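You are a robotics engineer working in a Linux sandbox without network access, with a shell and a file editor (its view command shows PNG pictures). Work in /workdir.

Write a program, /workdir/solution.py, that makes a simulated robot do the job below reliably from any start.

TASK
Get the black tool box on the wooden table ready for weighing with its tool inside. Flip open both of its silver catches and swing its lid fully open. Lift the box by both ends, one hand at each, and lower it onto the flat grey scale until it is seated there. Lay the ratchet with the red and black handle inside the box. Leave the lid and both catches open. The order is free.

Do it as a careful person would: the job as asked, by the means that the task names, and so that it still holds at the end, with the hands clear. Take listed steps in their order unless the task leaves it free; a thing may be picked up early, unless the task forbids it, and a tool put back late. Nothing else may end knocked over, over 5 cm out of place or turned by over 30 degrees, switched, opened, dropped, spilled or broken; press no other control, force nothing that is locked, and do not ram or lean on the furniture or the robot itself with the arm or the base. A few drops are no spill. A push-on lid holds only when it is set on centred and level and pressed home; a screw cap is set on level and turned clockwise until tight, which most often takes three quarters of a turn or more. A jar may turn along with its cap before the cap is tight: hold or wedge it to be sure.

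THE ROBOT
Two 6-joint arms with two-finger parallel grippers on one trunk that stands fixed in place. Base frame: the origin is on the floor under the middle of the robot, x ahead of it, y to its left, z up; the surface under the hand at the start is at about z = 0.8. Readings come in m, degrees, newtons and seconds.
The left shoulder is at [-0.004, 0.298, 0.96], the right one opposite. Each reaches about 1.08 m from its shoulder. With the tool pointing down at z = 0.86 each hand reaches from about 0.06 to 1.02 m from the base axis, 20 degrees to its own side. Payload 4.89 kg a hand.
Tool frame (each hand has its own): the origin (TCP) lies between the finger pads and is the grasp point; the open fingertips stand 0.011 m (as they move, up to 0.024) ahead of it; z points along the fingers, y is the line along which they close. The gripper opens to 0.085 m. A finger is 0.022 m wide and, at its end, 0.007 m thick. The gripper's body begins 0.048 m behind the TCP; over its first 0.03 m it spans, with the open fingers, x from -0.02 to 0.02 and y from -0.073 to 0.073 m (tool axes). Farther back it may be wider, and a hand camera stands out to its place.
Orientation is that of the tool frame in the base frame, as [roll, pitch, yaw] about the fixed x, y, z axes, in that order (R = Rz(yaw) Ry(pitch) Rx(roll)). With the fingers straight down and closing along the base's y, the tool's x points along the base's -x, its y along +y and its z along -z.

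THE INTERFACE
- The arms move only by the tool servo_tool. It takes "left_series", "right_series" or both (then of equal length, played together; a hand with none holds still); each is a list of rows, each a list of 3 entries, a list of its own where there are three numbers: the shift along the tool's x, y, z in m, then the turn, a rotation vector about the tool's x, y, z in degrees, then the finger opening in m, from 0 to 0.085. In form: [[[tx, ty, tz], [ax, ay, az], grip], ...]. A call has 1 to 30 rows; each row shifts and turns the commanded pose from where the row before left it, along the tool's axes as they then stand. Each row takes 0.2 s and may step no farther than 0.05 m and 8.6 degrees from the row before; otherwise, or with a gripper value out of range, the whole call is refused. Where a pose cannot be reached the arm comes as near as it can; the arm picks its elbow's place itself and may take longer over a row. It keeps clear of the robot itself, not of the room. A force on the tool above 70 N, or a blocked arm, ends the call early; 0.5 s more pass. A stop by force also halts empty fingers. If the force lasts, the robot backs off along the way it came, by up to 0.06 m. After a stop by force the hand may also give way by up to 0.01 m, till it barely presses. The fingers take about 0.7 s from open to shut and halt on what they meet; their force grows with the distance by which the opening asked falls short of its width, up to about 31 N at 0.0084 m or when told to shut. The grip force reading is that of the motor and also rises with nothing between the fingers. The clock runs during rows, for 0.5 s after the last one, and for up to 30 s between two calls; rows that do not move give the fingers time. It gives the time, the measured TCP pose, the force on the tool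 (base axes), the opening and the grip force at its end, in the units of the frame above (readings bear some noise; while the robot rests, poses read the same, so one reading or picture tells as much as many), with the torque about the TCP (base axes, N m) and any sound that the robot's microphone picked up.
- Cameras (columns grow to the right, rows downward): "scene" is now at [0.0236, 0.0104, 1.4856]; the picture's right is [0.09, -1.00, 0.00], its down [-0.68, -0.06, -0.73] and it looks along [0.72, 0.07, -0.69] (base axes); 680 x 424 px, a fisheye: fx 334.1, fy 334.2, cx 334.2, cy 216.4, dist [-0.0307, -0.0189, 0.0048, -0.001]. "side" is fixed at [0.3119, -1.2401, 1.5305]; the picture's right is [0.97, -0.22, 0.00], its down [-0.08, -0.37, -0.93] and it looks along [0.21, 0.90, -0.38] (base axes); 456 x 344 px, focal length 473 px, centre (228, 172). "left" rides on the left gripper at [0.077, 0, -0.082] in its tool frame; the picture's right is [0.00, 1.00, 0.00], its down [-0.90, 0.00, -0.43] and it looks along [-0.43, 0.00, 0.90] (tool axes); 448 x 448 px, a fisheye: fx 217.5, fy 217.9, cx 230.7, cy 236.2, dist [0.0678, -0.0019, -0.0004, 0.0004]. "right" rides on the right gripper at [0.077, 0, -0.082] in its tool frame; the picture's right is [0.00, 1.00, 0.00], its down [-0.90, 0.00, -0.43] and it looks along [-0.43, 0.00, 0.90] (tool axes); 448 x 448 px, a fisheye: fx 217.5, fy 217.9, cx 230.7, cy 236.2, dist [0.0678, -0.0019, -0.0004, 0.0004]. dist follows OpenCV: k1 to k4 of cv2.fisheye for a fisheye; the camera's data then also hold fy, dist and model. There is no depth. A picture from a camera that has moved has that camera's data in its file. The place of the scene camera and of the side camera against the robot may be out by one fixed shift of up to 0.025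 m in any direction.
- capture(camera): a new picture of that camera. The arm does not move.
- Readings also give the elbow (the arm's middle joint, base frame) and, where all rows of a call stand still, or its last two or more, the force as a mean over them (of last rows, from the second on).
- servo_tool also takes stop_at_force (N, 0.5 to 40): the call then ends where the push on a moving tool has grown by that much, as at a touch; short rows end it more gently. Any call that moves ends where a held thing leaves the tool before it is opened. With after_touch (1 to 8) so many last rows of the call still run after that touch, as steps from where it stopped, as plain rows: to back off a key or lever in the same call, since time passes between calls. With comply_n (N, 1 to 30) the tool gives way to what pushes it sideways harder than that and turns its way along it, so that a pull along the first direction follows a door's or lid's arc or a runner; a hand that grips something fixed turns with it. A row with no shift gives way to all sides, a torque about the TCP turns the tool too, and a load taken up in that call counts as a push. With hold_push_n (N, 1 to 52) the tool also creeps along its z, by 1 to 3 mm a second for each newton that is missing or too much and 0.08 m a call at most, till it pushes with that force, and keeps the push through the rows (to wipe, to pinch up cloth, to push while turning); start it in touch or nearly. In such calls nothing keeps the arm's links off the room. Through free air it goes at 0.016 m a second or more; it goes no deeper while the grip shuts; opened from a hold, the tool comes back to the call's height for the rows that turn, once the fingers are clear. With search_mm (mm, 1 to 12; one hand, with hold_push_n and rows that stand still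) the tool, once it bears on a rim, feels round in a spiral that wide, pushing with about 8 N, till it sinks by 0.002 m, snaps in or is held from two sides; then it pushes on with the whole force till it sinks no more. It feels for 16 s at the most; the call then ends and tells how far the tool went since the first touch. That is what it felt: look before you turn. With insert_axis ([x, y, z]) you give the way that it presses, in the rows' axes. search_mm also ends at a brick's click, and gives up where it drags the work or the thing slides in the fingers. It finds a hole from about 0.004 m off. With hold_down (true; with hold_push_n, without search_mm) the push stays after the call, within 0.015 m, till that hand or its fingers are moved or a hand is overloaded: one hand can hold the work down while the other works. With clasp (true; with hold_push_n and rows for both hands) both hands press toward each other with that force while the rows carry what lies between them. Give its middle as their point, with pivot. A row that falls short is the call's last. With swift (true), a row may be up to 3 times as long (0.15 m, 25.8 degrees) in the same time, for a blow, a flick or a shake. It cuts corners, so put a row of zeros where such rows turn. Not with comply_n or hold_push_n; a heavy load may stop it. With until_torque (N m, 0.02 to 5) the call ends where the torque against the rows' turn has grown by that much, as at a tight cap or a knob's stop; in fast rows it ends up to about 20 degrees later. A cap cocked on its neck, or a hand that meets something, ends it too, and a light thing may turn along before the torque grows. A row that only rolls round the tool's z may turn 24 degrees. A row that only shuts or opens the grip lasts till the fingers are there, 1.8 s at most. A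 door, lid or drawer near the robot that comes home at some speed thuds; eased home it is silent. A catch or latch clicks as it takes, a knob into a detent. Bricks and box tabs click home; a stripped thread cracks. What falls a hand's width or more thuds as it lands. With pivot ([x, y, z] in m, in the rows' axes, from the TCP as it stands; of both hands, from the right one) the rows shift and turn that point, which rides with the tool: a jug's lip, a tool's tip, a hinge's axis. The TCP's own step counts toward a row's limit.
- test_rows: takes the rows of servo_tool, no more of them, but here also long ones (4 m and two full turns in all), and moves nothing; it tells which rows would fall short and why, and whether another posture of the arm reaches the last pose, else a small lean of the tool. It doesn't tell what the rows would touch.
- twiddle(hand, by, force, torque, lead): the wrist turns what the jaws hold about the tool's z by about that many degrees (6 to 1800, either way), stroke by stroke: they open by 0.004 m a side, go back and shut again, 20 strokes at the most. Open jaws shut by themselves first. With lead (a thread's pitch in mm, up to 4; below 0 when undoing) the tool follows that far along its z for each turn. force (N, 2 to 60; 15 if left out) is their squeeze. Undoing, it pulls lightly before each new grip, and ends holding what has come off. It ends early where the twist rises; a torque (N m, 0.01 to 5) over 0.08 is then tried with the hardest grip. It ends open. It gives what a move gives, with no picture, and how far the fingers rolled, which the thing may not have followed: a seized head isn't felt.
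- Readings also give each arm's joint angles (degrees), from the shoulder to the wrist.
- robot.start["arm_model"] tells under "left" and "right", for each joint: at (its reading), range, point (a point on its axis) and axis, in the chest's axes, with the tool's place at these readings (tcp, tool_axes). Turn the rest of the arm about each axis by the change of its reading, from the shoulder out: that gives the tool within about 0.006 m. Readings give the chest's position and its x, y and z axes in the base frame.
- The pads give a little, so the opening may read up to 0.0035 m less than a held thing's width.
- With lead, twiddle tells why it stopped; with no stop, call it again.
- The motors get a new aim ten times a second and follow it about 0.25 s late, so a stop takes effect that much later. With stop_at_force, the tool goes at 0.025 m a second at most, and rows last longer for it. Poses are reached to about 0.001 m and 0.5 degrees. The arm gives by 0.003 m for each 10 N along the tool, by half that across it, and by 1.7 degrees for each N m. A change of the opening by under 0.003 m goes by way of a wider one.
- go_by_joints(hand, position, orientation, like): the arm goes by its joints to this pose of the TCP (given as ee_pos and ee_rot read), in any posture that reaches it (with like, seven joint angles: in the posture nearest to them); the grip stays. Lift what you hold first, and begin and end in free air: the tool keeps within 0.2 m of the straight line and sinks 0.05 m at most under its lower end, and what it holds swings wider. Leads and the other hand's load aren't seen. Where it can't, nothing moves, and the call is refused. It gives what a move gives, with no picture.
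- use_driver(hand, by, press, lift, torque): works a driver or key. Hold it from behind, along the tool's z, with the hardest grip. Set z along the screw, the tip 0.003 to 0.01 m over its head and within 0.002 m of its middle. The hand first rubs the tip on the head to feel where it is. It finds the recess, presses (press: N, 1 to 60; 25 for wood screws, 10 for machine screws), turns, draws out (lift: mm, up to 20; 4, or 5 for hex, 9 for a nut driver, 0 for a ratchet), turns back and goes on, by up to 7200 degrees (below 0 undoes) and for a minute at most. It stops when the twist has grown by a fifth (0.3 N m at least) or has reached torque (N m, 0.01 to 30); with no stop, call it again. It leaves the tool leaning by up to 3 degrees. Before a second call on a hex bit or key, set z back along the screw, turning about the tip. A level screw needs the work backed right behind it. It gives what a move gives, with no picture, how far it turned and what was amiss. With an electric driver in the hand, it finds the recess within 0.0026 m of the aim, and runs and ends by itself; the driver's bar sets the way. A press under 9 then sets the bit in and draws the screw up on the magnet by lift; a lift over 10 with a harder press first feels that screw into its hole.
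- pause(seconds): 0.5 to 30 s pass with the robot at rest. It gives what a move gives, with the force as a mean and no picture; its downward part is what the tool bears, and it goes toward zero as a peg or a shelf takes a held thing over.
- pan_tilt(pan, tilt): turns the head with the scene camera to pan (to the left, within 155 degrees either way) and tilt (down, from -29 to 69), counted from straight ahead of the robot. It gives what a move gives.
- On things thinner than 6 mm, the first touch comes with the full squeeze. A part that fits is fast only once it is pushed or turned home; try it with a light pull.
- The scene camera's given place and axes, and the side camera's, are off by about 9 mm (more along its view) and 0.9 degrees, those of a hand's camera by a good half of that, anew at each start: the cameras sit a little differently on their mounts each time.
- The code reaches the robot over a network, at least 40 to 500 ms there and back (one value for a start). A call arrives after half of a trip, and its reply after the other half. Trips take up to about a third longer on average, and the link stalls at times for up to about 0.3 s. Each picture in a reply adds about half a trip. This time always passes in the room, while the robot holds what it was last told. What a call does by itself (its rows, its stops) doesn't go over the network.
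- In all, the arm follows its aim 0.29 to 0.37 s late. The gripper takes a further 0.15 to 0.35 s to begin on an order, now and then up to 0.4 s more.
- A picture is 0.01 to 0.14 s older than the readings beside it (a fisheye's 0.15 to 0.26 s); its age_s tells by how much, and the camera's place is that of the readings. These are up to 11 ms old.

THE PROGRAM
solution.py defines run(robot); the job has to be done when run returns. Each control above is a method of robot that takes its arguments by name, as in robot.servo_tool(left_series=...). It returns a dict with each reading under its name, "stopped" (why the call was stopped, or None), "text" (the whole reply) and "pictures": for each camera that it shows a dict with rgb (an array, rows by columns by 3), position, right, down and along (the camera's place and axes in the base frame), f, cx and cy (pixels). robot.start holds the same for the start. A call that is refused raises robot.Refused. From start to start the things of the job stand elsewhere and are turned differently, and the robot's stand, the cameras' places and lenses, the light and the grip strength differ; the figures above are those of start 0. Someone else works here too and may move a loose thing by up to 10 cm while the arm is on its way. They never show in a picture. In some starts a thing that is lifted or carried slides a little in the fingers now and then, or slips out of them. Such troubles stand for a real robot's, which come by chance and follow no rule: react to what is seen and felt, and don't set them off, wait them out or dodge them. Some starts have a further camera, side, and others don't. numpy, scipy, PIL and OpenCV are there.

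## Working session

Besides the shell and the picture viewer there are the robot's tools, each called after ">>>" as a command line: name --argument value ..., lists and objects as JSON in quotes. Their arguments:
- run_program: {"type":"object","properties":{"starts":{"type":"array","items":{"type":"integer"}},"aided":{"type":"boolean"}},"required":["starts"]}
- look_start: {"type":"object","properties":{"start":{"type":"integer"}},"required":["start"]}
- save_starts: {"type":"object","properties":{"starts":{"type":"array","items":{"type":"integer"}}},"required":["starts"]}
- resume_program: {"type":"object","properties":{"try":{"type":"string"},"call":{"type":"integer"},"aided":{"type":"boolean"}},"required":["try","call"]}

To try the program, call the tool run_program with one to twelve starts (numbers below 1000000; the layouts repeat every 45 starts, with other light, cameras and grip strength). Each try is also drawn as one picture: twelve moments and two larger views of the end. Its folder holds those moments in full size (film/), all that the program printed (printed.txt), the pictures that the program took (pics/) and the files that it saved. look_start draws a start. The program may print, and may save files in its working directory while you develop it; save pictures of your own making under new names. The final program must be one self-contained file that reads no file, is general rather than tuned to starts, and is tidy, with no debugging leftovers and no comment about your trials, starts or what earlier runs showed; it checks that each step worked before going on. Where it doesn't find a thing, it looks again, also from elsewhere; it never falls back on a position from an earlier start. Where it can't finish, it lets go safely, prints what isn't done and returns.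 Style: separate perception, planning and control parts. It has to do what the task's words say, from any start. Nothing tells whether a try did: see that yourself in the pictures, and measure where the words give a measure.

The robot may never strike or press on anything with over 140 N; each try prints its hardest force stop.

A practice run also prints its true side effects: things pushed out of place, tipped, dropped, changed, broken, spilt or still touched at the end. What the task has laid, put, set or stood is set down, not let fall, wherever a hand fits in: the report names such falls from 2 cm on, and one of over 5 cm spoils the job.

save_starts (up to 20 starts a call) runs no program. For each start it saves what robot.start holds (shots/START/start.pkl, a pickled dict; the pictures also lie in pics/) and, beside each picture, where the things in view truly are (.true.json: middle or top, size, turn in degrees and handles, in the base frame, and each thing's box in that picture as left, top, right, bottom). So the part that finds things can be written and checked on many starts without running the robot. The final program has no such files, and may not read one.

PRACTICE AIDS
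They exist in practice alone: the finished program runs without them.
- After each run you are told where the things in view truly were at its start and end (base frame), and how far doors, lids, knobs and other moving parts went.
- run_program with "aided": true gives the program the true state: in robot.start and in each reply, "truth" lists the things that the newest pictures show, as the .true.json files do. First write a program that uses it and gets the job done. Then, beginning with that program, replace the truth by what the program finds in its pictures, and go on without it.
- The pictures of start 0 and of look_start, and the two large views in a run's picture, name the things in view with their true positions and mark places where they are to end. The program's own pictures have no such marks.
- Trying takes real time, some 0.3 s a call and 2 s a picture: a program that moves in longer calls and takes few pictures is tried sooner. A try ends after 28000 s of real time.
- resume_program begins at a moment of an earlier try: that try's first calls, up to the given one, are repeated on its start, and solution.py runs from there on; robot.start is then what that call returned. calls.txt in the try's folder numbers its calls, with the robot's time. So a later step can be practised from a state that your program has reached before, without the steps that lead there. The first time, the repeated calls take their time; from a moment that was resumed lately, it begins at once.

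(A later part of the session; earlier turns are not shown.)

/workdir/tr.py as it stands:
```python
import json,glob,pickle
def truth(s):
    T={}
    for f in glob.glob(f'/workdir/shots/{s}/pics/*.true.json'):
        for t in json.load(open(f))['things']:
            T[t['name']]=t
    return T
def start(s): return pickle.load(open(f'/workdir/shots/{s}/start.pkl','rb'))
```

```bash
cd /workdir; cat src/p1_perception.py | sed -n 330,600p; cat lib.py; cat t3.py; cat t6.py
```

```text
    zoom = view.focal[0] / np.linalg.norm(points - eye, axis=1)
    window = np.clip(reach * zoom, 2.0, 30.0)[:, None]
    offsets = np.arange(-34.0, 34.1, 0.5)
    scan = middle[:, None] + offsets[:, None] * normals[:, None]
    colours = np.mean([view.sample(view.rgb, scan + s * tangents[:, None]) for s in (-1.5, 0, 1.5)], 0)
    classes, clear = view.sample(view.classes, scan), view.sample(view.open, scan) > 0.99
    own = classes[..., WOOD] if thing == "table" else classes[..., DARK] + classes[..., GREY]
    own = np.where(outline[:, None], own, classes[..., BRIGHTNESS] / 0.6)
    slope = np.linalg.norm(colours[:, 9:-7] - colours[:, 7:-9], axis=-1)
    strength = slope * ramp(own[:, 3:-13] - own[:, 13:-3], 0.3, 0.7) * clear[:, 3:-13] * clear[:, 13:-3]
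    strength *= ramp(np.abs(offsets[8:-8]) / window, 1.0, 0.8) * (1 - 0.015 * np.abs(offsets[8:-8]))
    around = np.clip(strength.argmax(1)[:, None] + np.arange(-2, 3), 0, slope.shape[1] - 1)
    weights = np.take_along_axis(slope, around, 1) ** 2 + 1e-9
    offset = (offsets[8:-8][around] * weights).sum(1) / weights.sum(1)
    good = strength.max(1, initial=0) > 5
    by_wood = classes[:, np.abs(offsets) < 4, WOOD].max(1, initial=0) > 0.5
    return Edges(view, thing, points[good], normals[good], (middle + offset[:, None] * normals)[good],
                 np.hypot(1.3, 0.002 * zoom[good]), (good | by_wood).sum())


class Tracker:
    """Poses of the table and the box and the cameras' mounting errors, estimated together.

    Each picture's edges update one Gaussian estimate, so views from different
    hand poses calibrate the cameras as the job goes on.
    """

    SLOTS = {"table": slice(0, 3), "box": slice(3, 6),
             "scene": slice(6, 12), "left": slice(12, 18), "right": slice(18, 24)}
    UNKNOWN = (0.03, 0.03, 5.0)
    MOUNTS = {"scene": [0.014] * 3 + [0.8] * 3, "left": [0.004] * 3 + [0.45] * 3, "right": [0.004] * 3 + [0.45] * 3}

    def __init__(self):
        self.state = np.zeros(24)
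        self.covariance = np.diag(np.concatenate([self.UNKNOWN, self.UNKNOWN, *self.MOUNTS.values()]) ** 2)

    def copy(self):
        twin = Tracker()
        twin.state, twin.covariance = self.state.copy(), self.covariance.copy()
        return twin

    def loosen(self, name, spread):
        slot = self.SLOTS[name]
        self.covariance[slot, slot] += np.diag(np.square(spread))

    def put(self, thing, frame):
        self.state[self.SLOTS[thing]] = (*frame[:2, 3], yaw_of(frame))
        self.loosen(thing, self.UNKNOWN)

    def frame(self, thing, z=TABLE_Z, state=None):
        return flat_pose(*(self.state if state is None else state)[self.SLOTS[thing]], z)

    def eye(self, view, state=None):
        error = (self.state if state is None else state)[self.SLOTS[view.camera]]
        return view.stated @ pose(error[:3], Rotation.from_rotvec(error[3:], degrees=True).as_matrix())

    def box_spread(self):
        """How far off the ends of the box may be."""
        variances = np.diag(self.covariance)[self.SLOTS["box"]]
        return np.sqrt(variances[:2].max() + variances[2] * np.radians(BOX_HALF[1]) ** 2)

    def _misses(self, edges, z, state):
        frame = self.frame(edges.thing, z if edges.thing == "box" else TABLE_Z, state)
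        pixels = edges.view.pixels(apply(frame, edges.points), self.eye(edges.view, state))
        return ((pixels - edges.pixels) * edges.normals).sum(1)

    def _all_edges(self, views, world, z, reach):
        top = slab(TABLE_HALF, (-0.03, 0.0))
        parts = [] if world.box is None else [BODY, LID.placed(swung(world.lid))] if world.lid else [SHUT_BOX]
        box = self.frame("box", z)
        hiding = [part.placed(box) for part in parts]
        for view in views:
            view.eye = self.eye(view)
            yield find_edges(view, "table", self.frame("table"), [top], hiding, reach)
            if parts:
                yield find_edges(view, "box", box, parts, hiding, reach)

    def update(self, views, world, reaches):
        """Fits the edges in the views; gives how many of the box's were met, and their share."""
        z = TABLE_Z if world.box is None else world.box[2, 3]
        prior, firmness = self.state.copy(), np.linalg.inv(self.covariance)
        for reach in reaches:
            found = list(self._all_edges(views, world, z, reach))
            slopes = [self._slopes(edges, z) for edges in found]
            misses = np.concatenate([self._misses(edges, z, self.state) for edges in found])
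            slopes, spread = np.concatenate(slopes), np.concatenate([edges.spread for edges in found])
            step = np.zeros_like(prior)
            for tolerance in np.geomspace(max(reach * 200, 1.0), max(reach * 60, 0.7), 5):
                weights = 1 / (1 + ((misses + slopes @ step) / tolerance) ** 2) / spread ** 2
                information = firmness + slopes.T @ (weights[:, None] * slopes)
                step = np.linalg.solve(information, firmness @ (prior - self.state) - slopes.T @ (weights * misses))
            self.state = self.state + step
        self.covariance = np.linalg.inv(information)
        for view in views:
            view.eye = self.eye(view)
        boxes = [edges for edges in found if edges.thing == "box"]
        met = sum((np.abs(self._misses(edges, z, self.state)) < edges.spread).sum() for edges in boxes)
        return met, met / max(1, sum(edges.sought for edges in boxes))

    def _slopes(self, edges, z):
        slopes = np.zeros((len(edges.points), len(self.state)))
        misses = self._misses(edges, z, self.state)
        for index in np.r_[self.SLOTS[edges.thing], self.SLOTS[edges.view.camera]]:
            nudged = self.state.copy()
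            nudged[index] += 1e-4
            slopes[:, index] = (self._misses(edges, z, nudged) - misses) / 1e-4
        return slopes


class Eyes:
    """Takes pictures and keeps the world's poses up to date with them."""

    def __init__(self, robot, world):
        self.robot, self.world = robot, world
        self.tracker = Tracker()
        self.woods = dict.fromkeys(CAMERAS, USUAL_WOOD)

    def views(self, cameras, bulk, pictures=None):
        out = []
        for camera in cameras:
            picture = (pictures or self.robot.capture(camera=camera)["pictures"])[camera]
            view = View(camera, picture, bulk, self.woods[camera])
            view.eye, self.woods[camera] = self.tracker.eye(view), view.wood
            out.append(view)
        return out

    def head_turned(self):
        self.tracker.loosen("scene", [0.005] * 3 + [0.1] * 3)

    def box_touched(self):
        self.tracker.loosen("box", (0.002, 0.002, 0.5))

    def box_carried(self, goal):
        self.tracker.put("box", goal)
        self._adopt(self.tracker, goal[2, 3])

    def _adopt(self, tracker, z=None, views=()):
        world, self.tracker = self.world, tracker
        world.table = tracker.frame("table")
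        if z is not None:
            box = tracker.frame("box", z)
            if world.ratchet_inside:
                world.ratchet = box @ inverse(world.box) @ world.ratchet
            world.box = box
        for view in views:
            view.eye = tracker.eye(view)

    def search_table(self, views):
        table = find_table(views)
        if table is None:
            return False
        self.tracker.put("table", table)
        self.tracker.update(views, World(), (0.07, 0.04, 0.02, 0.01))
        self._adopt(self.tracker)
        return True

    def search_box(self, views):
        """Finds the box anywhere on the table, and whether its lid is open."""
        world, best = self.world, (50, None, None)
        lids = (0.0, LID_OPEN) if len(world.open_catches) == 2 else (0.0,)
        guesses = box_guesses(views, world.table, BOX_RIM if world.lid else BOX_TOP)
        if world.box is not None:
            guesses = [facing_like(guess, world.box) for guess in guesses] + [world.box]
        for guess, lid in itertools.product(guesses, lids):
            seated = world.scale is not None and not stays_off(guess, SCALE, world.scale, 0.0)
            trial = replace(world, box=raised(guess, TABLE_Z + seated * SCALE_TOP), lid=lid)
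            tracker = self.tracker.copy()
            tracker.put("box", guess)
            met, share = tracker.update(views, trial, (0.04, 0.025, 0.012, 0.006))
            if share > 0.4 and met > best[0]:
                best = met, tracker, trial
        if best[1] is None:
            return False
        world.lid = best[2].lid
        self._adopt(best[1], best[2].box[2, 3], views)
        return True

    def follow_box(self, views):
        """Refines the box's pose; tells whether the box is about where it was."""
        free = self.tracker.copy()
        free.loosen("box", (0.01, 0.01, 2.0))
        met, share = free.update(views, self.world, (0.025, 0.012, 0.006))
        if met < 15 or share < 0.4:
            return False
        distance, turn = apart(free.frame("box"), self.tracker.frame("box"))
        if distance + 0.002 * turn < 0.003 + 2 * self.tracker.box_spread():
            free = self.tracker.copy()
            free.update(views, self.world, (0.02, 0.01, 0.006, 0.004))
        self._adopt(free, self.world.box[2, 3], views)
        return True

    def tell_front(self, views):
        """Turns the box's frame so that the handle is at its front; tells whether that is clear."""
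        turned = self.world.box @ pose(turn=about(Z, 180))
        lead = handle_evidence(views, self.world.box) - handle_evidence(views, turned)
        if lead < 0:
            self.tracker.state[Tracker.SLOTS["box"]][2] += 180
            self._adopt(self.tracker, self.world.box[2, 3])
        return abs(lead) > 0.3

    def _hiding(self, box=None):
        return [block.placed(self.world.box if box is None else box) for block in self.world.box_blocks()]

    def search_scale(self, views, box=None):
        """Finds the scale; one that is partly hidden keeps its pose unless wood shows in its place."""
        world = self.world
        hiding = [Block(block.frame, block.half + 0.01) for block in self._hiding(box)]
        if world.scale is not None:
            chart = Chart(views, world.scale[:3, 3], TABLE_Z + SCALE_TOP, 0.15, 0.004, hiding)
            top = patch(np.subtract(SCALE_HALF, 0.012), (12, 16))
            seen, bare = (chart.mean(values, world.scale, top) for values in (chart.seen, chart.classes[:, WOOD]))
            if seen < 0.85 and bare < 0.05:
                return True
        scale = find_scale(views, world.table, hiding, world.scale)
        if scale is not None:
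            world.scale = scale
        return scale is not None

    def search_ratchet(self, views, near=None):
        """Finds the ratchet on the table or in the open box."""
        world, hiding = self.world, self._hiding()
        within = slab(BOX_HALF, (-1.0, 1.0)).placed(world.box)
        middle, reach = (world.table[:3, 3], 0.8) if near is None else (near[:3, 3], 0.24)
        fits = [(*find_ratchet(views, middle, reach, TABLE_Z,
                               lambda at: on_table(world.table, at, -0.03) & (within.distance(at) > 0), hiding), False)]
        if world.lid:
            fits.append((*find_ratchet(views, world.box[:3, 3], 0.24, world.box[2, 3] + BOX_WALL,
                                       lambda at: within.distance(at) < 0, hiding), True))
        rating, found, inside = max(fits, key=lambda fit: fit[0])
        if rating > 0.3:
            world.ratchet, world.ratchet_inside = found, inside
        return rating > 0.3

    def chart_bare_wood(self, views):
        chart = Chart(views, self.world.table[:3, 3], TABLE_Z, 0.85, 0.01, self._hiding())
        beneath = slab(np.add(BOX_HALF, 0.035), (-1, 1)).placed(self.world.box).distance(chart.points) < 0
        bare = ((chart.classes[:, WOOD] > 0.4) | beneath) & on_table(self.world.table, chart.points)
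        self.world.bare = lambda points: bare[chart.cells(points)]
import glob,sys,time,pickle,json
exec(''.join(open(f).read() for f in sorted(glob.glob('/workdir/src/p*.py'))))
from tr import truth,start
np.set_printoptions(precision=4,suppress=True,linewidth=200)
def bulk_of(r,arms):
    cs=[];rs=[]
    for h in HANDS:
        c,ra,_=arms[h].spheres(tool_of(r,h),min(r[h+'_width'],0.085)); cs.append(c); rs.append(ra)
    return np.concatenate(cs),np.concatenate(rs)
def tframe(T,n):
    t=T[n]; return flat_pose(t['centre'][0],t['centre'][1],t['yaw'])
def err(a,b,mod=360):
    if a is None: return '      None      '
    d=a[:2,3]-b[:2,3]; return '%5.1f %5.1f %5.1f'%(d[0]*1000,d[1]*1000,(yaw_of(a)-yaw_of(b)+mod/2)%mod-mod/2)
def show_classes(v):
    c=v.classes; im=c[...,WOOD,None]*[60,140,200]+c[...,GREY,None]*[200,200,200]+c[...,DARK,None]*[120,0,0]+c[...,RED,None]*[0,0,255]+c[...,YELLOW,None]*[0,255,255]
    im=im*v.open[...,None]+(1-v.open[...,None])*(0.5*v.rgb[...,::-1]+[0,60,0])
    return np.clip(im,0,255).astype(np.uint8)
def tile(ims,cols):
    h=max(i.shape[0] for i in ims); ims=[np.pad(i,((0,h-i.shape[0]),(0,0),(0,0))) for i in ims]
    rows=[np.hstack(ims[i:i+cols]) for i in range(0,len(ims),cols)]; w=max(r.shape[1] for r in rows)
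    return np.vstack([np.pad(r,((0,0),(0,w-r.shape[1]),(0,0))) for r in rows])
def true_world(s):
    T=truth(s); t=pickle.load(open('/workdir/tables.pkl','rb'))[s]
    t=flat_pose(round(t[0,3]/0.05)*0.05,round(t[1,3]/0.05)*0.05,round(yaw_of(t)/90)*90)
    return World(t,tframe(T,'tool box'),tframe(T,'parts scale'),tframe(T,'ratchet'))
def ls(t):
    z=t[:3,2]; return '%3.0f,%3.0f'%(np.degrees(np.arctan2(z[0],-z[2])),np.degrees(np.arcsin(z[1])))
def cs(c,k=1): return '%s %4.1f %s'%(c.hand[0],c.cost,ls(c.tools[k])) if c.hand else '      --      '
def carry_s(c,w): return '%4.1f L%s R%s turn %4.0f'%(c.cost,ls(c.holds['left'][1]),ls(c.holds['right'][1]),wrapped(yaw_of(c.route[-1])-yaw_of(w.box))) if c.holds else '             --                 '
def why(P,hand,tools,opening,room,top=3,label=None):
    """tools (V,K,4,4): print binding constraint of best ways"""
    arm=P.arms[hand]; ang,sl=arm.joints(tools); re=sl/0.02; e=P.ease(hand,tools,opening,room); tot=np.minimum(re,e).min(1)
    for v in np.argsort(-tot)[:top]:
        k=np.minimum(re,e)[v].argmin(); msg='reach %.1f@%d ease %.1f@%d'%(re[v].min(),re[v].argmin(),e[v].min(),e[v].argmin())
        k=e[v].argmin(); c,ra,wa=arm.spheres(tools[v,k],opening); best=(9,)
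        for i,b in enumerate(room.blocks):
            g=(b.distance(c)-ra-wa)/(2*wa); g[:3]=9; best=min(best,(g.min(),'blk%d'%i,int(g.argmin())))
        for i,b in enumerate(room.riding):
            fr=room.frames if room.frames.ndim==2 else room.frames[k]
            g=(b.placed(fr).distance(c)-ra-wa)/(2*wa); g[:3]=9; best=min(best,(g.min(),'ride%d'%i,int(g.argmin())))
        g=(c[:,2]-0.8-ra-wa)/(2*wa); g[:3]=9; best=min(best,(g.min(),'floor',int(g.argmin())))
        print('   ',hand,v,label[v] if label is not None else '',msg,'%.1f %s sph%d'%best,ang[v,re[v].argmin()].round())
def fake_bare(w):
    def bare(p):
        loc=apply(inverse(w.table),p)
        return on_table(w.table,p,0.0)&~((loc[...,0]>0.33)&(loc[...,1]>-0.42))|(slab((0.11,0.21),(-1,1)).placed(w.box).distance(p)<0)
    return bare
def describe(P,w,steps):
    out=[]
    for st in steps:
        if st.kind=='open':
            c=[P.catch(w,1),P.catch(w,-1)]; w=replace(w,open_catches=frozenset((1,-1))); l=P.lid(w); w=replace(w,lid=LID_OPEN)
            bar=apply(l.tools[-3],(0,0,0.007))-HINGE; ang=np.degrees(np.arctan2(bar[2],-bar[0]))-5
            out.append('open[%.1f %.1f %.1f@%.0f]'%(c[0].cost,c[1].cost,l.cost,ang))
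        elif st.kind=='ratchet':
            c=P.ratchet(w); out.append('rat[%.1f]'%c.cost); w=replace(w,ratchet_inside=True,ratchet=w.box@c.goal)
        else:
            st=replace(st,goal=w.scale@st.goal) if st.onto_scale else st
            c=P.carry(w,st.goal); 
            kind='pinch' if w.lid else 'clasp' if c.holds and abs(c.holds['left'][1][1,3])>0.15 else 'LONG'
            out.append('%s[%.1f %s→%s%.2f,%.2f,%.0f]'%(kind,c.cost,('L%s R%s'%(ls(c.holds['left'][1]),ls(c.holds['right'][1]))).replace(' ','') if c.holds else '','S ' if st.onto_scale else '',*st.goal[:2,3],yaw_of(st.goal)))
            w=replace(w,ratchet=st.goal@inverse(w.box)@w.ratchet if w.ratchet_inside else w.ratchet,box=st.goal)
    return ' '.join(out)
MOUNT=pose((0.077,0,-0.082),np.column_stack([(0,1,0),unit((-0.9,0,-0.43)),unit((-0.43,0,0.9))]))
def view_of(path,opening=0.048,wood=USUAL_WOOD,bulk=None):
    p=json.load(open(path+'.json')); p['rgb']=cv2.imread(path+'.png')[:,:,::-1].copy(); cam=path.split('_')[-1]
    if bulk is None:
        if cam in HANDS:
            eye=pose(p['position'],np.column_stack([p['right'],p['down'],p['along']])); tool=eye@inverse(MOUNT); h=hand_spheres(opening); bulk=(apply(tool,h[:,:3]),h[:,3])
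        else: bulk=(np.zeros((1,3)),np.array([0.01]))
    return View(cam,p,bulk,wood)
def ortho(v,frame,z,xr,yr,res=0.0005,cls=False):
    xs,ys=np.arange(*xr,res),np.arange(*yr,res)[::-1]
    pts=apply(frame,lattice(xs,ys,z)).reshape(len(ys),len(xs),3)
    im=show_classes(v).astype(np.float32) if cls else v.rgb[...,::-1].copy()
    return np.clip(v.sample(im,v.pixels(pts)),0,255).astype(np.uint8)
def top_view(w,title='',boxes=(),px=230):
    im=np.full((int(1.9*px),int(1.85*px),3),255,np.uint8)
    def P(p): p=np.asarray(p); return np.stack([(0.7-p[...,1])*px,(1.7-p[...,0])*px],-1).astype(np.int32)
    def rect(fr,xs,ys,col,fill=False):
        pts=P(apply(fr,np.array([(xs[0],ys[0],0),(xs[1],ys[0],0),(xs[1],ys[1],0),(xs[0],ys[1],0)])))
        cv2.fillPoly(im,[pts],col) if fill else cv2.polylines(im,[pts],True,col,1)
    rect(w.table,(-.65,.65),(-.45,.45),(170,215,240),True); rect(w.table,(-3,3),(.583,.62),(0,200,255),True)
    for x in POSTS: rect(w.table,(x-.05,x+.05),(.56,.62),(0,120,200),True)
    rect(w.scale,(-.085,.085),(-.11,.11),(170,170,170),True); cv2.circle(im,tuple(map(int,P(apply(w.scale,TARE)))),2,(0,0,0),-1)
    rect(w.box,(-.1,.1),(-.2,.2),(40,40,40),True); rect(w.box,(-.135,-.1),(-.05,.05),(0,160,0),True)
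    for b in boxes: rect(b,(-.1,.1),(-.2,.2),(255,0,0)); rect(b,(-.135,-.1),(-.05,.05),(0,160,0))
    rect(w.ratchet,(-.1,0),(-.015,.015),(0,0,220),True); rect(w.ratchet,(0,.1),(-.008,.008),(120,120,120),True)
    for y,col in ((.42,(255,0,0)),(-.42,(0,0,255))):
        c=tuple(map(int,P((0.06,y)))); cv2.circle(im,c,12,col,-1); cv2.circle(im,c,int(0.9*px),col,1); cv2.circle(im,c,int(1.09*px),col,1)
    cv2.putText(im,title,(5,22),0,0.8,(0,0,0),2); return im
from lib import *
r=start(0); P=Planner({h:Arm(h,r) for h in HANDS})
for s in (list(map(int,sys.argv[1:])) or range(45)):
    t0=time.time(); w=true_world(s); w.bare=fake_bare(w)
    S=Strategy(P,w,False); cost,steps=S.search(); c0=cost; t1=time.time()
    if cost>5: S=Strategy(P,w,True); t1=time.time(); cost,steps=S.search()
    print('%2d %.2f %5.2f %4.0f'%(s,*w.box[:2,3],yaw_of(w.box)),'%.1f %.1f'%(c0,cost),describe(P,w,steps),'n%d c%d %.0f+%.0fs'%(len(S.frames),len(S.checked),t1-t0,time.time()-t1),flush=True)
from lib import *
L=list(map(int,sys.argv[1:]))
cv2.imwrite('pics/a.png',tile([top_view(true_world(s),str(s),px=170) for s in L],5))
for s in L:
    w=true_world(s); print(s,*['%s %.2f %.2f %4.0f |'%(n,*f[:2,3],yaw_of(f)) for n,f in (('T',w.table),('B',w.box),('S',w.scale),('R',w.ratchet))])
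```

```bash
cd /workdir; for s in 37 5; do echo == $s; cat runs/012_start$s/printed.txt | head -30; grep -v Tracker.update runs/012_start$s/trace.txt | cut -c1-260 | head -70; done; ls runs/012_start37 runs/012_start37/film
```

```text
== 37
plan: carry(0.66,-0.12,75) open ratchet carryS(-0.00,0.02,-83) 7s
Setback: a move was stopped: stopped in row 8 (right hand): the force on the tool changed by as much as was asked; the commanded pose now lies on the row's line, as far along as the tool got.
plan: carry(0.66,-0.12,75) open ratchet carryS(-0.00,0.02,-83) 7s
Setback: a move was stopped: stopped in row 8 (right hand): the force on the tool changed by as much as was asked; the commanded pose now lies on the row's line, as far along as the tool got.
plan: carry(0.66,-0.12,75) open ratchet carryS(-0.00,0.02,-75) 6s
Setback: a move was stopped: stopped in row 7 (right hand): the force on the tool changed by as much as was asked; the commanded pose now lies on the row's line, as far along as the tool got.
plan: carry(0.66,-0.12,75) open ratchet carryS(-0.00,0.02,-75) 5s
Setback: a move was stopped: stopped in row 8 (right hand): the force on the tool changed by as much as was asked; the commanded pose now lies on the row's line, as far along as the tool got.
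plan: carry(0.66,-0.12,75) open ratchet carryS(-0.00,0.02,-83) 4s
Setback: a move was stopped: stopped in row 7 (right hand): the force on the tool changed by as much as was asked; the commanded pose now lies on the row's line, as far along as the tool got.
plan: carry(0.66,-0.12,75) open ratchet carryS(-0.00,0.02,-75) 5s
Setback: a move was stopped: stopped in row 7 (right hand): the force on the tool changed by as much as was asked; the commanded pose now lies on the row's line, as far along as the tool got.
plan: carry(0.66,-0.12,75) open ratchet carryS(-0.00,0.02,-75) 5s
Setback: a move was stopped: stopped in row 7 (right hand): the force on the tool changed by as much as was asked; the commanded pose now lies on the row's line, as far along as the tool got.
plan: carry(0.66,-0.12,75) open ratchet carryS(-0.00,0.02,-83) 5s
Setback: a move was stopped: stopped in row 7 (right hand): the force on the tool changed by as much as was asked; the commanded pose now lies on the row's line, as far along as the tool got.
plan: carry(0.66,-0.12,75) open ratchet carryS(-0.00,0.02,-83) 4s
Setback: a move was stopped: stopped in row 8 (right hand): the force on the tool changed by as much as was asked; the commanded pose now lies on the row's line, as far along as the tool got.
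plan: carry(0.66,-0.12,75) open ratchet carryS(-0.00,0.02,-75) 4s
Setback: a move was stopped: stopped in row 7 (right hand): the force on the tool changed by as much as was asked; the commanded pose now lies on the row's line, as far along as the tool got.
plan: carry(0.66,-0.12,75) open ratchet carryS(-0.00,0.02,-75) 6s
Setback: a move was stopped: stopped in row 8 (right hand): the force on the tool changed by as much as was asked; the commanded pose now lies on the row's line, as far along as the tool got.
plan: carry(0.66,-0.12,75) open ratchet carryS(-0.00,0.02,-83) 5s
Setback: a move was stopped: stopped in row 7 (right hand): the force on the tool changed by as much as was asked; the commanded pose now lies on the row's line, as far along as the tool got.
Not done: both catches open, the lid open, the ratchet in the box, the box on the scale.
calls 178 clock 535.1
Job.survey
Eyes.search_box -> True lid 0 (0.8016 0.0803 85.7) err(-3.4 -5.7 -0.3) sp4.2
  #1 t4 n9 r [ 0.3   -0.27   1.259] F[-0.2 -0.6 -0.2] M[-0.02  0.01  0.  ] w0.0849 
  #2 t8 n14 l [0.73  0.039 1.197] F[ 0.4 -0.   0.3] M[ 0.01 -0.01 -0.02] w0.0852 
  #3 pic left
  #4 t12 n19 l [0.747 0.105 1.19 ] F[ 0.3  0.5 -0.4] M[-0.01 -0.01  0.01] w0.0852 
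  #5 t16 n18 l [0.756 0.152 1.198] F[ 0.2 -0.1  0.2] M[ 0.01 -0.01 -0.01] w0.0852 
  #6 pic left
Eyes.follow_box -> True lid 0 (0.8050 0.0858 85.7) err(0.0 -0.2 -0.3) sp0.7
  #7 t23 n25 l [0.3  0.27 1.26] F[-0.3  0.2 -0. ] M[-0.01 -0.02 -0.01] w0.0852 
  #8 t28 n21 r [0.734 0.045 1.2  ] F[ 0.2  0.1 -0.1] M[ 0.    0.   -0.01] w0.0849 
  #9 pic right
  #10 t33 n24 r [0.76  0.011 1.197] F[ 0.1 -0.   0.2] M[-0.02  0.04  0.  ] w0.0849 
  #11 pic right
Eyes.follow_box -> True lid 0 (0.8047 0.0856 85.7) err(-0.3 -0.4 -0.3) sp0.6
   handle 0.52
   handle -0.27
Eyes.tell_front -> True lid 0 (0.8047 0.0856 85.7) err(-0.3 -0.4 -0.3) sp0.6
  #12 t39 n23 r [ 0.298 -0.271  1.259] F[-0.3  0.2  0.1] M[0.05 0.03 0.  ] w0.0849 
  #14 pic scene
  #15 pic left
  #16 pic right
Eyes.follow_box -> True lid 0 (0.8048 0.0856 85.8) err(-0.2 -0.4 -0.2) sp0.5
Eyes.search_scale -> True (0.4600 0.1904 171.2) err(0.0 0.4 0.2)
Eyes.search_ratchet -> True in=False (0.3370 -0.0067 -166.9) err(3.0 -0.7 1.1)
plan: carry(0.66,-0.12,75) open ratchet carryS(-0.00,0.02,-83) 7s
Job.carry
  #17 t54 n18 l [0.816 0.224 1.054] F[ 0.4 -0.1 -0.2] M[-0.01  0.   -0.03] w0.0852 
  #18 t59 n21 r [ 0.795 -0.057  1.054] F[0.2 0.1 0.3] M[0.   0.02 0.  ] w0.0849 
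  #19 pic scene
  #20 pic left
  #21 pic right
Eyes.follow_box -> True lid 0 (0.8050 0.0855 85.8) err(-0.0 -0.5 -0.2) sp0.5
Eyes.search_scale -> True (0.4587 0.1916 171.8) err(-1.3 1.6 0.8)
Porter.take
  #22 t66 n13 l [0.815 0.217 0.953] F[-0.3  0.5 -0.4] M[-0.01  0.    0.02] w0.0852 r [ 0.795 -0.047  0.952] F[ 0.  -0.7  0.2] M[-0.01  0.01 -0.01] w0.0849 ['stopped in row 8 (right hand): the force on the tool changed by as much as was asked; the commanded pos
SETBACK a move was stopped: stopped in row 8 (right hand): the force on the tool changed by as much as was asked; the commanded pose now lies on the row's line, as far along as the tool got
Job.let_go
  #23 t70 n6 l [0.815 0.22  1.026] F[-0.3 -0.1 -0.1] M[0.03 0.02 0.01] w0.0852 
  #24 t74 n6 r [ 0.796 -0.047  1.028] F[ 0.1 -0.2  0.2] M[-0.01 -0.03  0.02] w0.0849 
Job.survey
  #25 t78 n19 l [0.301 0.271 1.259] F[-0.4  0.  -0.1] M[ 0.01 -0.04  0.05] w0.0852 
  #26 t83 n21 r [ 0.305 -0.27   1.265] F[-0.   0.1 -0.2] M[-0.01 -0.01 -0.02] w0.0849 
  #28 pic scene
  #29 pic left
  #30 pic right
Eyes.search_box -> True lid 0 (0.8063 0.0846 85.7) err(1.3 -1.4 -0.3) sp1.5
Eyes.search_scale -> True (0.4613 0.1903 171.2) err(1.3 0.3 0.2)
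Eyes.search_ratchet -> True in=False (0.3386 -0.0067 -168.0) err(4.6 -0.7 0.0)
plan: carry(0.66,-0.12,75) open ratchet carryS(-0.00,0.02,-83) 7s
Job.carry
  #31 t96 n18 l [0.815 0.228 1.054] F[ 0.5 -0.  -0.1] M[-0.05 -0.01  0.02] w0.0852 
  #32 t101 n21 r [ 0.797 -0.061  1.055] F[ 0.2 -0.   0.1] M[-0.03  0.01  0.  ] w0.0849 
  #33 pic scene
  #34 pic left
  #35 pic right
Eyes.follow_box -> True lid 0 (0.8058 0.0852 85.8) err(0.8 -0.8 -0.2) sp0.8
Eyes.search_scale -> True (0.4587 0.1904 170.6) err(-1.3 0.4 -0.4)
Porter.take
  #36 t108 n13 l [0.816 0.215 0.95 ] F[ 0.  -0.5  0.2] M[-0.03 -0.03  0.04] w0.0852 r [ 0.795 -0.048  0.951] F[-0.1 -1.4 -0.3] M[-0.02  0.01  0.02] w0.0849 ['stopped in row 8 (right hand): the force on the tool changed by as much as was asked; the commanded po
SETBACK a move was stopped: stopped in row 8 (right hand): the force on the tool changed by as much as was asked; the commanded pose now lies on the row's line, as far along as the tool got
Job.let_go
  #37 t112 n6 l [0.815 0.214 1.026] F[-0.   0.1 -0. ] M[0.01 0.02 0.  ] w0.0852 
  #38 t116 n6 r [ 0.795 -0.047  1.026] F[-0.2  0.1 -0.1] M[ 0.   -0.01 -0.03] w0.0849 
Job.survey
  #39 t121 n19 l [0.301 0.272 1.262] F[-0.3  0.  -0.1] M[-0.01  0.    0.02] w0.0852 
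  #40 t126 n21 r [ 0.301 -0.269  1.261] F[-0.2 -0.2 -0.1] M[ 0.   -0.02 -0.02] w0.0849 
  #42 pic scene
  #43 pic left
  #44 pic right
== 5
plan: carry(0.66,-0.00,-30) open ratchet carryS(-0.01,0.01,-38) 24s
Setback: a move was stopped: stopped in row 8 (left hand): the force on the tool changed by as much as was asked; the commanded pose now lies on the row's line, as far along as the tool got.
plan: carry(0.66,-0.00,-30) open ratchet carryS(-0.01,0.01,-38) 19s
Setback: a move was stopped: stopped in row 8 (left hand): the force on the tool changed by as much as was asked; the commanded pose now lies on the row's line, as far along as the tool got.
plan: carry(0.66,-0.00,-30) open ratchet carryS(-0.01,0.01,-38) 19s
Setback: a move was stopped: stopped in row 7 (left hand): the force on the tool changed by as much as was asked; the commanded pose now lies on the row's line, as far along as the tool got.
plan: carry(0.66,-0.00,-30) open ratchet carryS(-0.01,0.01,-38) 22s
Setback: a move was stopped: stopped in row 8 (left hand): the force on the tool changed by as much as was asked; the commanded pose now lies on the row's line, as far along as the tool got.
plan: carry(0.66,-0.00,-30) open ratchet carryS(-0.01,0.01,-38) 20s
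Setback: a move was stopped: stopped in row 7 (left hand): the force on the tool changed by as much as was asked; the commanded pose now lies on the row's line, as far along as the tool got.
plan: carry(0.66,-0.00,-30) open ratchet carryS(-0.01,0.01,-38) 18s
Setback: a move was stopped: stopped in row 7 (left hand): the force on the tool changed by as much as was asked; the commanded pose now lies on the row's line, as far along as the tool got.
plan: carry(0.66,-0.00,-30) open ratchet carryS(-0.01,0.01,-38) 19s
Setback: a move was stopped: stopped in row 8 (left hand): the force on the tool changed by as much as was asked; the commanded pose now lies on the row's line, as far along as the tool got.
plan: carry(0.66,-0.00,-30) open ratchet carryS(-0.01,0.01,-38) 19s
Setback: a move was stopped: stopped in row 7 (left hand): the force on the tool changed by as much as was asked; the commanded pose now lies on the row's line, as far along as the tool got.
plan: carry(0.66,-0.00,-30) open ratchet carryS(-0.01,0.01,-38) 19s
Setback: a move was stopped: stopped in row 8 (left hand): the force on the tool changed by as much as was asked; the commanded pose now lies on the row's line, as far along as the tool got.
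plan: carry(0.66,-0.00,-30) open ratchet carryS(-0.01,0.01,-38) 21s
Setback: a move was stopped: stopped in row 7 (left hand): the force on the tool changed by as much as was asked; the commanded pose now lies on the row's line, as far along as the tool got.
plan: carry(0.66,-0.00,-30) open ratchet carryS(-0.01,0.01,-38) 15s
Setback: a move was stopped: stopped in row 8 (left hand): the force on the tool changed by as much as was asked; the commanded pose now lies on the row's line, as far along as the tool got.
plan: carry(0.66,-0.00,-30) open ratchet carryS(-0.01,0.01,-38) 16s
Setback: a move was stopped: stopped in row 7 (left hand): the force on the tool changed by as much as was asked; the commanded pose now lies on the row's line, as far along as the tool got.
Not done: both catches open, the lid open, the ratchet in the box, the box on the scale.
calls 179 clock 702.1
Job.survey
Eyes.search_box -> True lid 0 (0.7431 -0.0049 77.7) err(2.1 1.1 179.7) sp3.9
  #1 t4 n9 r [ 0.3   -0.269  1.26 ] F[-0.1 -0.1 -0.2] M[0.02 0.03 0.01] w0.0855 
  #2 t8 n14 l [ 0.67  -0.049  1.198] F[ 0.3 -0.6  0.3] M[0.01 0.   0.01] w0.0854 
  #3 pic left
  #4 t12 n18 l [0.713 0.025 1.185] F[ 0.1  0.4 -0.1] M[-0.05  0.    0.03] w0.0854 
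  #5 t17 n18 l [0.742 0.081 1.197] F[ 0.  -0.2  0. ] M[0.01 0.   0.05] w0.0854 
  #6 pic left
Eyes.follow_box -> True lid 0 (0.7409 -0.0068 77.5) err(-0.1 -0.8 179.5) sp0.7
  #7 t23 n25 l [0.3   0.268 1.258] F[-0.1  0.  -0.2] M[0.02 0.   0.  ] w0.0854 
  #8 t28 n17 r [0.669 0.036 1.198] F[0.3 0.4 0. ] M[-0.01  0.03 -0.01] w0.0855 
  #9 pic right
  #10 t32 n18 r [ 0.709 -0.036  1.184] F[ 0.1 -0.6 -0.5] M[ 0.02 -0.01  0.01] w0.0855 
  #11 t37 n18 r [ 0.739 -0.093  1.197] F[-0.1 -0.1 -0. ] M[-0.05  0.01  0.03] w0.0855 
  #12 pic right
Eyes.follow_box -> True lid 0 (0.7407 -0.0069 77.6) err(-0.3 -0.9 179.6) sp0.5
   handle -0.35
   handle 0.36
Eyes.tell_front -> True lid 0 (0.7407 -0.0069 -102.4) err(-0.3 -0.9 -0.4) sp0.5
  #13 t43 n25 r [ 0.301 -0.269  1.26 ] F[-0.5 -0.1 -0.3] M[0.01 0.02 0.01] w0.0855 
  #15 pic scene
  #16 pic left
  #17 pic right
Eyes.follow_box -> True lid 0 (0.7407 -0.0068 -102.4) err(-0.3 -0.8 -0.4) sp0.5
Eyes.search_scale -> True (0.3887 0.1822 -20.6) err(-0.3 -0.8 0.4)
Eyes.search_ratchet -> True in=False (0.2858 -0.3341 -60.0) err(-2.2 -2.1 0.0)
plan: carry(0.66,-0.00,-30) open ratchet carryS(-0.01,0.01,-38) 24s
Job.carry
  #18 t72 n20 l [0.772 0.134 1.056] F[ 0.3  0.  -0.1] M[-0.03  0.02  0.02] w0.0854 
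  #19 t77 n19 r [ 0.708 -0.144  1.056] F[ 0.5  0.2 -0.1] M[-0.01  0.05  0.  ] w0.0855 
  #20 pic scene
  #21 pic left
  #22 pic right
Eyes.follow_box -> True lid 0 (0.7407 -0.0068 -102.4) err(-0.3 -0.8 -0.4) sp0.4
Eyes.search_scale -> True (0.3873 0.1834 -20.7) err(-1.7 0.4 0.3)
Porter.take
  #23 t84 n13 l [0.77  0.124 0.952] F[ 0.9  2.4 -0.4] M[ 0.05 -0.04  0.06] w0.0854 r [ 0.71  -0.135  0.963] F[-0.3 -0.1 -0.7] M[-0.02  0.02 -0.01] w0.0855 ['stopped in row 8 (left hand): the force on the tool changed by as much as was asked; the commanded pose
SETBACK a move was stopped: stopped in row 8 (left hand): the force on the tool changed by as much as was asked; the commanded pose now lies on the row's line, as far along as the tool got
Job.let_go
  #24 t88 n6 l [0.768 0.123 1.028] F[-0.2 -0.2 -0.2] M[ 0.03 -0.01  0.01] w0.0854 
  #25 t92 n6 r [ 0.71  -0.136  1.028] F[-0.1 -0.1  0.2] M[-0.03  0.   -0.02] w0.0855 
Job.survey
  #26 t96 n19 l [0.299 0.271 1.261] F[-0.4  0.4 -0.1] M[-0.02  0.01 -0.03] w0.0854 
  #27 t101 n19 r [ 0.302 -0.271  1.263] F[-0.3 -0.  -0.2] M[-0.01  0.04 -0.02] w0.0855 
  #29 pic scene
  #30 pic left
  #31 pic right
Eyes.search_box -> True lid 0 (0.7420 -0.0061 -102.2) err(1.0 -0.1 -0.2) sp1.2
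Eyes.search_scale -> True (0.3886 0.1822 -20.6) err(-0.4 -0.8 0.4)
Eyes.search_ratchet -> True in=False (0.2863 -0.3330 -58.9) err(-1.7 -1.0 1.1)
plan: carry(0.66,-0.00,-30) open ratchet carryS(-0.01,0.01,-38) 19s
Job.carry
  #32 t126 n19 l [0.771 0.133 1.052] F[ 0.4 -0.3  0. ] M[-0.01  0.03  0.  ] w0.0854 
  #33 t131 n19 r [ 0.709 -0.144  1.055] F[ 0.6  0.  -0.1] M[-0.02  0.01 -0.01] w0.0855 
  #34 pic scene
  #35 pic left
  #36 pic right
Eyes.follow_box -> True lid 0 (0.7416 -0.0061 -102.3) err(0.6 -0.1 -0.3) sp0.8
Eyes.search_scale -> True (0.3873 0.1833 -20.7) err(-1.7 0.3 0.3)
Porter.take
  #37 t138 n13 l [0.77  0.126 0.95 ] F[0.2 2.4 0.7] M[ 0.    0.01 -0.03] w0.0854 r [ 0.712 -0.134  0.962] F[-0.3  0.8 -0.6] M[-0.01  0.01  0.01] w0.0855 ['stopped in row 8 (left hand): the force on the tool changed by as much as was asked; the commanded pose n
SETBACK a move was stopped: stopped in row 8 (left hand): the force on the tool changed by as much as was asked; the commanded pose now lies on the row's line, as far along as the tool got
Job.let_go
  #38 t142 n6 l [0.77  0.124 1.028] F[-0.1  0.2 -0.1] M[-0.01 -0.01  0.02] w0.0854 
  #39 t146 n6 r [ 0.712 -0.134  1.027] F[-0.2 -0.4  0. ] M[ 0.   -0.01 -0.04] w0.0855 
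Job.survey
  #40 t150 n19 l [0.299 0.267 1.26 ] F[-0.4  0.2 -0.2] M[ 0.01 -0.03 -0.01] w0.0854 
  #41 t155 n19 r [ 0.299 -0.268  1.261] F[-0.5  0.1 -0.4] M[-0.02  0.01  0.01] w0.0855 
  #43 pic scene
  #44 pic left
runs/012_start37:
calls.txt
film
film.png
pics
printed.txt
solution.py
trace.txt
views.pkl

runs/012_start37/film:
00_0s.png
01_39s.png
02_83s.png
03_108s.png
04_154s.png
05_210s.png
06_269s.png
07_330s.png
08_419s.png
09_461s.png
10_504s.png
11_535s.png
```

```bash
cd /workdir; python3 t6.py 1 5 8 11 17 25 37 44 18 36; for s in 23 31; do echo == $s; cat runs/012_start$s/printed.txt | cut -c1-250; done; grep -v Tracker.update runs/012_start23/trace.txt | cut -c1-220 | sed -n '/Job.put_ratchet_in/,$p' | head -90
```

```text
1 T 0.90 0.05    0 | B 0.75 0.27   59 | S 0.38 0.23  164 | R 0.41 -0.17  128 |
5 T 0.85 0.05    0 | B 0.74 -0.01 -102 | S 0.39 0.18  -21 | R 0.29 -0.33  -60 |
8 T 1.05 -0.05  -90 | B 0.93 -0.17   85 | S 0.97 0.18  -47 | R 0.64 0.28  103 |
11 T 0.85 0.00    0 | B 0.81 0.24  -90 | S 0.43 0.19   52 | R 0.70 -0.27  105 |
17 T 1.05 -0.05  -90 | B 0.92 -0.11   76 | S 0.93 0.20   16 | R 0.67 0.27  -64 |
25 T 0.85 0.05    0 | B 0.90 0.30   95 | S 0.48 0.28  155 | R 0.42 -0.24  141 |
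37 T 0.85 0.10    0 | B 0.81 0.09   86 | S 0.46 0.19  171 | R 0.33 -0.01 -168 |
44 T 0.90 0.05    0 | B 0.90 0.23  144 | S 0.56 0.00  170 | R 0.54 -0.25  -18 |
18 T 0.85 -0.25 -180 | B 0.76 -0.17  164 | S 1.11 -0.30 -110 | R 0.98 0.12   72 |
36 T 0.45 -0.65    0 | B 0.76 -0.97  -97 | S 0.85 -0.62   39 | R 0.36 -0.58   88 |
== 23
plan: open ratchet carryS(-0.01,0.01,-60) 2s
!! #51 heard: thud
Setback: a move was stopped: stopped in row 18 (right hand): the held thing left the tool; the commanded pose is now the measured one.
plan: ratchet carryS(-0.01,0.01,-60) 0s
Setback: a move was stopped: stopped in row 10 (right hand): the force on the tool changed by as much as was asked; the commanded pose now lies on the row's line, as far along as the tool got.
plan: carryS(-0.01,0.01,-60) 0s
The open box stands on the scale with the ratchet in it.
calls 127 clock 331.5
== 31
SLIDE (0.0, -0.08, 0)
plan: open ratchet carryS(-0.01,0.01,142) 1s
!! #76 heard: thud
Setback: a move was stopped: stopped in row 25 (right hand): the held thing left the tool; the commanded pose is now the measured one.
plan: carryS(0.00,0.00,-143) ratchet 1s
The open box stands on the scale with the ratchet in it.
calls 139 clock 342.4
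Job.put_ratchet_in
  #43 t130 n21 r [ 0.273 -0.181  1.027] F[-0.4 -0.2 -0.3] M[ 0.01  0.02 -0.04] w0.0485 
  #44 pic right
Eyes.search_ratchet -> True in=False (0.3065 -0.1773 -179.0) err(2.5 -1.3 1.0)
  #45 t138 n11 r [ 0.269 -0.177  0.878] F[-0.1  0.   0.1] M[ 0.06  0.02 -0.02] w0.0485 
  #46 pic right
Eyes.search_ratchet -> True in=False (0.3060 -0.1775 -178.9) err(2.0 -1.5 1.1)
Skills.pick right
  #47 t142 n6 r [ 0.269 -0.177  0.828] F[0.2 0.  0.1] M[0.   0.   0.07] w0.0485 
  #48 t144 n1 r [ 0.269 -0.176  0.828] F[-0.1  0.   0.2] M[-0.01  0.07 -0.03] w0.0159 
  #49 t146 n8 r [ 0.271 -0.178  0.841] F[ 0.2  0.  -2.4] M[ 0.    0.   -0.01] w0.0159 
  #50 t147 n3 r [ 0.269 -0.179  0.876] F[-0.2 -0.6 -1.5] M[ 0.01 -0.03 -0.01] w0.0159 
  #51 t152 n19 r [ 0.473 -0.101  1.072] F[-0.1 -0.4 -0.7] M[-0.02 -0.03  0.05] w0.0000 ['heard: thud', 'stopped in row 18 (right hand): the held thing left the tool; the commanded pose is now the measured one']
SETBACK a move was stopped: stopped in row 18 (right hand): the held thing left the tool; the commanded pose is now the measured one
Job.let_go
Job.survey
  #52 t156 n18 r [ 0.399 -0.21   1.195] F[-0.8  0.  -0.4] M[ 0.01 -0.02 -0.01] w0.0852 
  #53 t160 n18 r [ 0.299 -0.27   1.258] F[-0.2 -0.  -0.1] M[-0.03  0.    0.01] w0.0852 
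  #55 pic scene
  #56 pic left
  #57 pic right
Eyes.search_box -> True lid 105 (0.6927 0.0398 86.3) err(1.7 0.8 0.3) sp1.0
Eyes.search_scale -> True (0.3348 0.1147 140.9) err(0.8 -0.3 -0.1)
Eyes.search_ratchet -> True in=False (0.4590 -0.1204 179.2) err(8.0 0.6 1.2)
plan: ratchet carryS(-0.01,0.01,-60) 0s
Job.put_ratchet_in
  #58 t170 n13 r [ 0.423 -0.12   1.028] F[ 0.3  0.5 -0.6] M[ 0.02  0.   -0.01] w0.0484 
  #59 pic right
Eyes.search_ratchet -> True in=False (0.4573 -0.1224 178.7) err(6.3 -1.4 0.7)
  #60 t178 n11 r [ 0.421 -0.122  0.875] F[-0.1  0.   0.1] M[-0.01  0.05  0.01] w0.0484 
  #61 pic right
Eyes.search_ratchet -> True in=False (0.4646 -0.1210 178.1) err(13.6 0.0 0.1)
Skills.pick right
  #62 t182 n6 r [ 0.43  -0.119  0.825] F[ 0.3  0.2 -0.1] M[-0.02 -0.02  0.02] w0.0484 
  #63 t185 n1 r [ 0.43  -0.119  0.825] F[ 0.  -0.3  0.2] M[-0.01  0.05  0.02] w0.0158 
  #64 t187 n8 r [ 0.431 -0.121  0.844] F[-0.3  0.1 -2.5] M[ 0.02 -0.04  0.01] w0.0158 
  #65 t188 n3 r [ 0.43  -0.121  0.879] F[-0.1 -0.5 -2.6] M[-0.02 -0.03  0.  ] w0.0158 
  #66 t194 n26 r [0.695 0.038 0.99 ] F[ 0.3  0.4 -2.2] M[-0.05  0.   -0.01] w0.0158 
  #67 pic right
  #68 pic scene
Eyes.follow_box -> True lid 105 (0.6928 0.0400 86.2) err(1.8 1.0 0.2) sp0.9
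Skills.lay right
  #69 t196 n1 r [0.694 0.038 0.989] F[-0.4  0.3 -1.8] M[ 0.01 -0.02  0.02] w0.0158 
  #70 t200 n17 r [0.693 0.037 0.903] F[-0.5 -0.4 -2.2] M[-0.01 -0.04  0.02] w0.0158 
  #71 t205 n16 r [0.694 0.037 0.829] F[-0.1  0.2 -1.1] M[-0.02 -0.04 -0.04] w0.0158 ['stopped in row 16 (right hand): the force on the tool changed by as much as was asked; the commanded pose now ']
  #72 t206 n1 r [0.694 0.037 0.829] F[ 0.1 -0.2 -0.6] M[-0.03 -0.04  0.  ] w0.0321 
  #73 t210 n14 r [0.693 0.04  1.027] F[-0.1  0.   0.2] M[-0.01 -0.01  0.03] w0.0321 
  #74 pic right
Eyes.search_ratchet -> True in=True (0.7222 0.0349 177.0) err(6.2 -1.1 1.0)
Job.carry
  #75 t215 n18 l [0.499 0.093 1.027] F[ 0.2 -0.   0.1] M[ 0.    0.02 -0.02] w0.0453 
  #76 t220 n21 r [0.892 0.06  1.026] F[ 0.   0.  -0.1] M[ 0.01  0.   -0.02] w0.0454 
  #77 pic scene
  #78 pic left
  #79 pic right
Eyes.follow_box -> True lid 105 (0.6924 0.0399 86.2) err(1.4 0.9 0.2) sp0.7
Eyes.search_scale -> True (0.3322 0.1147 141.2) err(-1.8 -0.3 0.2)
Porter.take
  #80 t227 n11 l [0.496 0.092 0.904] F[-0.2  0.  -0.2] M[-0.02  0.01  0.02] w0.0453 r [0.893 0.062 0.906] F[-0.5  0.7  7.3] M[-0.14  0.03  0.06] w0.0454 ['stopped in row 10 (right hand): the force on the tool changed by 
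SETBACK a move was stopped: stopped in row 10 (right hand): the force on the tool changed by as much as was asked; the commanded pose now lies on the row's line, as far along as the tool got
Job.let_go
  #81 t233 n9 l [0.497 0.092 1.026] F[-0.5  0.2  0.3] M[0.02 0.03 0.02] w0.0453 
  #82 t240 n9 r [0.894 0.061 1.028] F[-0.1 -0.  -0.1] M[-0.01  0.    0.02] w0.0455 
Job.survey
  #83 t244 n18 l [0.3   0.268 1.261] F[-0.5 -0.2 -0.2] M[-0.04  0.03  0.01] w0.0852 
  #84 t250 n26 r [ 0.302 -0.275  1.258] F[-0.6 -0.2 -0.2] M[-0.06  0.02  0.03] w0.0852 
  #86 pic scene
  #87 pic left
  #88 pic right
Eyes.search_box -> True lid 105 (0.6929 0.0400 86.3) err(1.9 1.0 0.3) sp1.0
Eyes.search_scale -> True (0.3348 0.1146 141.2) err(0.8 -0.4 0.2)
Eyes.search_ratchet -> True in=True (0.7287 0.0360 175.5) err(12.7 0.0 -0.5)
plan: carryS(-0.01,0.01,-60) 0s
Job.carry
  #89 t260 n18 l [0.498 0.092 1.027] F[ 0.  -0.1 -0. ] M[0.01 0.03 0.02] w0.0453 
  #90 t266 n26 r [0.891 0.065 1.026] F[0.4 0.2 0.1] M[-0.02  0.    0.  ] w0.0454 
  #91 pic scene
  #92 pic left
  #93 pic right
Eyes.follow_box -> True lid 105 (0.6921 0.0396 86.1) err(1.1 0.6 0.1) sp0.7
Eyes.search_scale -> True (0.3323 0.1145 140.9) err(-1.7 -0.5 -0.1)
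Porter.take
  #94 t274 n11 l [0.497 0.093 0.904] F[-0.1 -0.  -0.1] M[-0.01  0.    0.01] w0.0453 r [0.89  0.063 0.906] F[-0.  -0.   6.2] M[-0.6   0.08  0.04] w0.0454 
  #95 t275 n1 l [0.497 0.091 0.904] F[ 0.4 -1.2  0.5] M[ 0.03  0.02 -0.01] w0.0453 r [0.891 0.063 0.905] F[-1.5  4.9 11.9] M[-1.2   0.07 -0.15] w0.0454 
  #96 t277 n1 l [0.497 0.092 0.905] F[-1.7  0.2  0.2] M[-0.05  0.04 -0.13] w0.0043 r [0.892 0.063 0.905] F[-1.6  4.8 11.8] M[-1.01  0.33  0.04] w0.0038 
  #97 t281 n9 l [0.498 0.091 0.92 ] F[  0.5  -0.8 -12.8] M[ 0.1  -0.04 -0.16] w0.0043 r [0.893 0.06  0.919] F[ -0.4   0.6 -11.9] M[-0.12  0.08 -0.18] w0.0038 
  #98 t284 n10 l [0.499 0.092 0.951] F[  0.2  -1.4 -13.5] M[ 0.11  0.13 -0.3 ] w0.0043 r [0.894 0.06  0.945] F[ -0.3   1.7 -11.2] M[-0.18  0.33 -0.24] w0.0038 
  #99 t286 n11 l [0.428 0.108 0.951] F[ -0.2  -1.3 -12.9] M[ 0.05 -0.06 -0.31] w0.0043 r [0.823 0.069 0.945] F[ -0.1   1.3 -12. ] M[-0.05  0.24 -0.15] w0.0038 
  #100 pic scene
Eyes.search_scale -> True (0.3335 0.1145 141.2) err(-0.5 -0.5 0.2)
```

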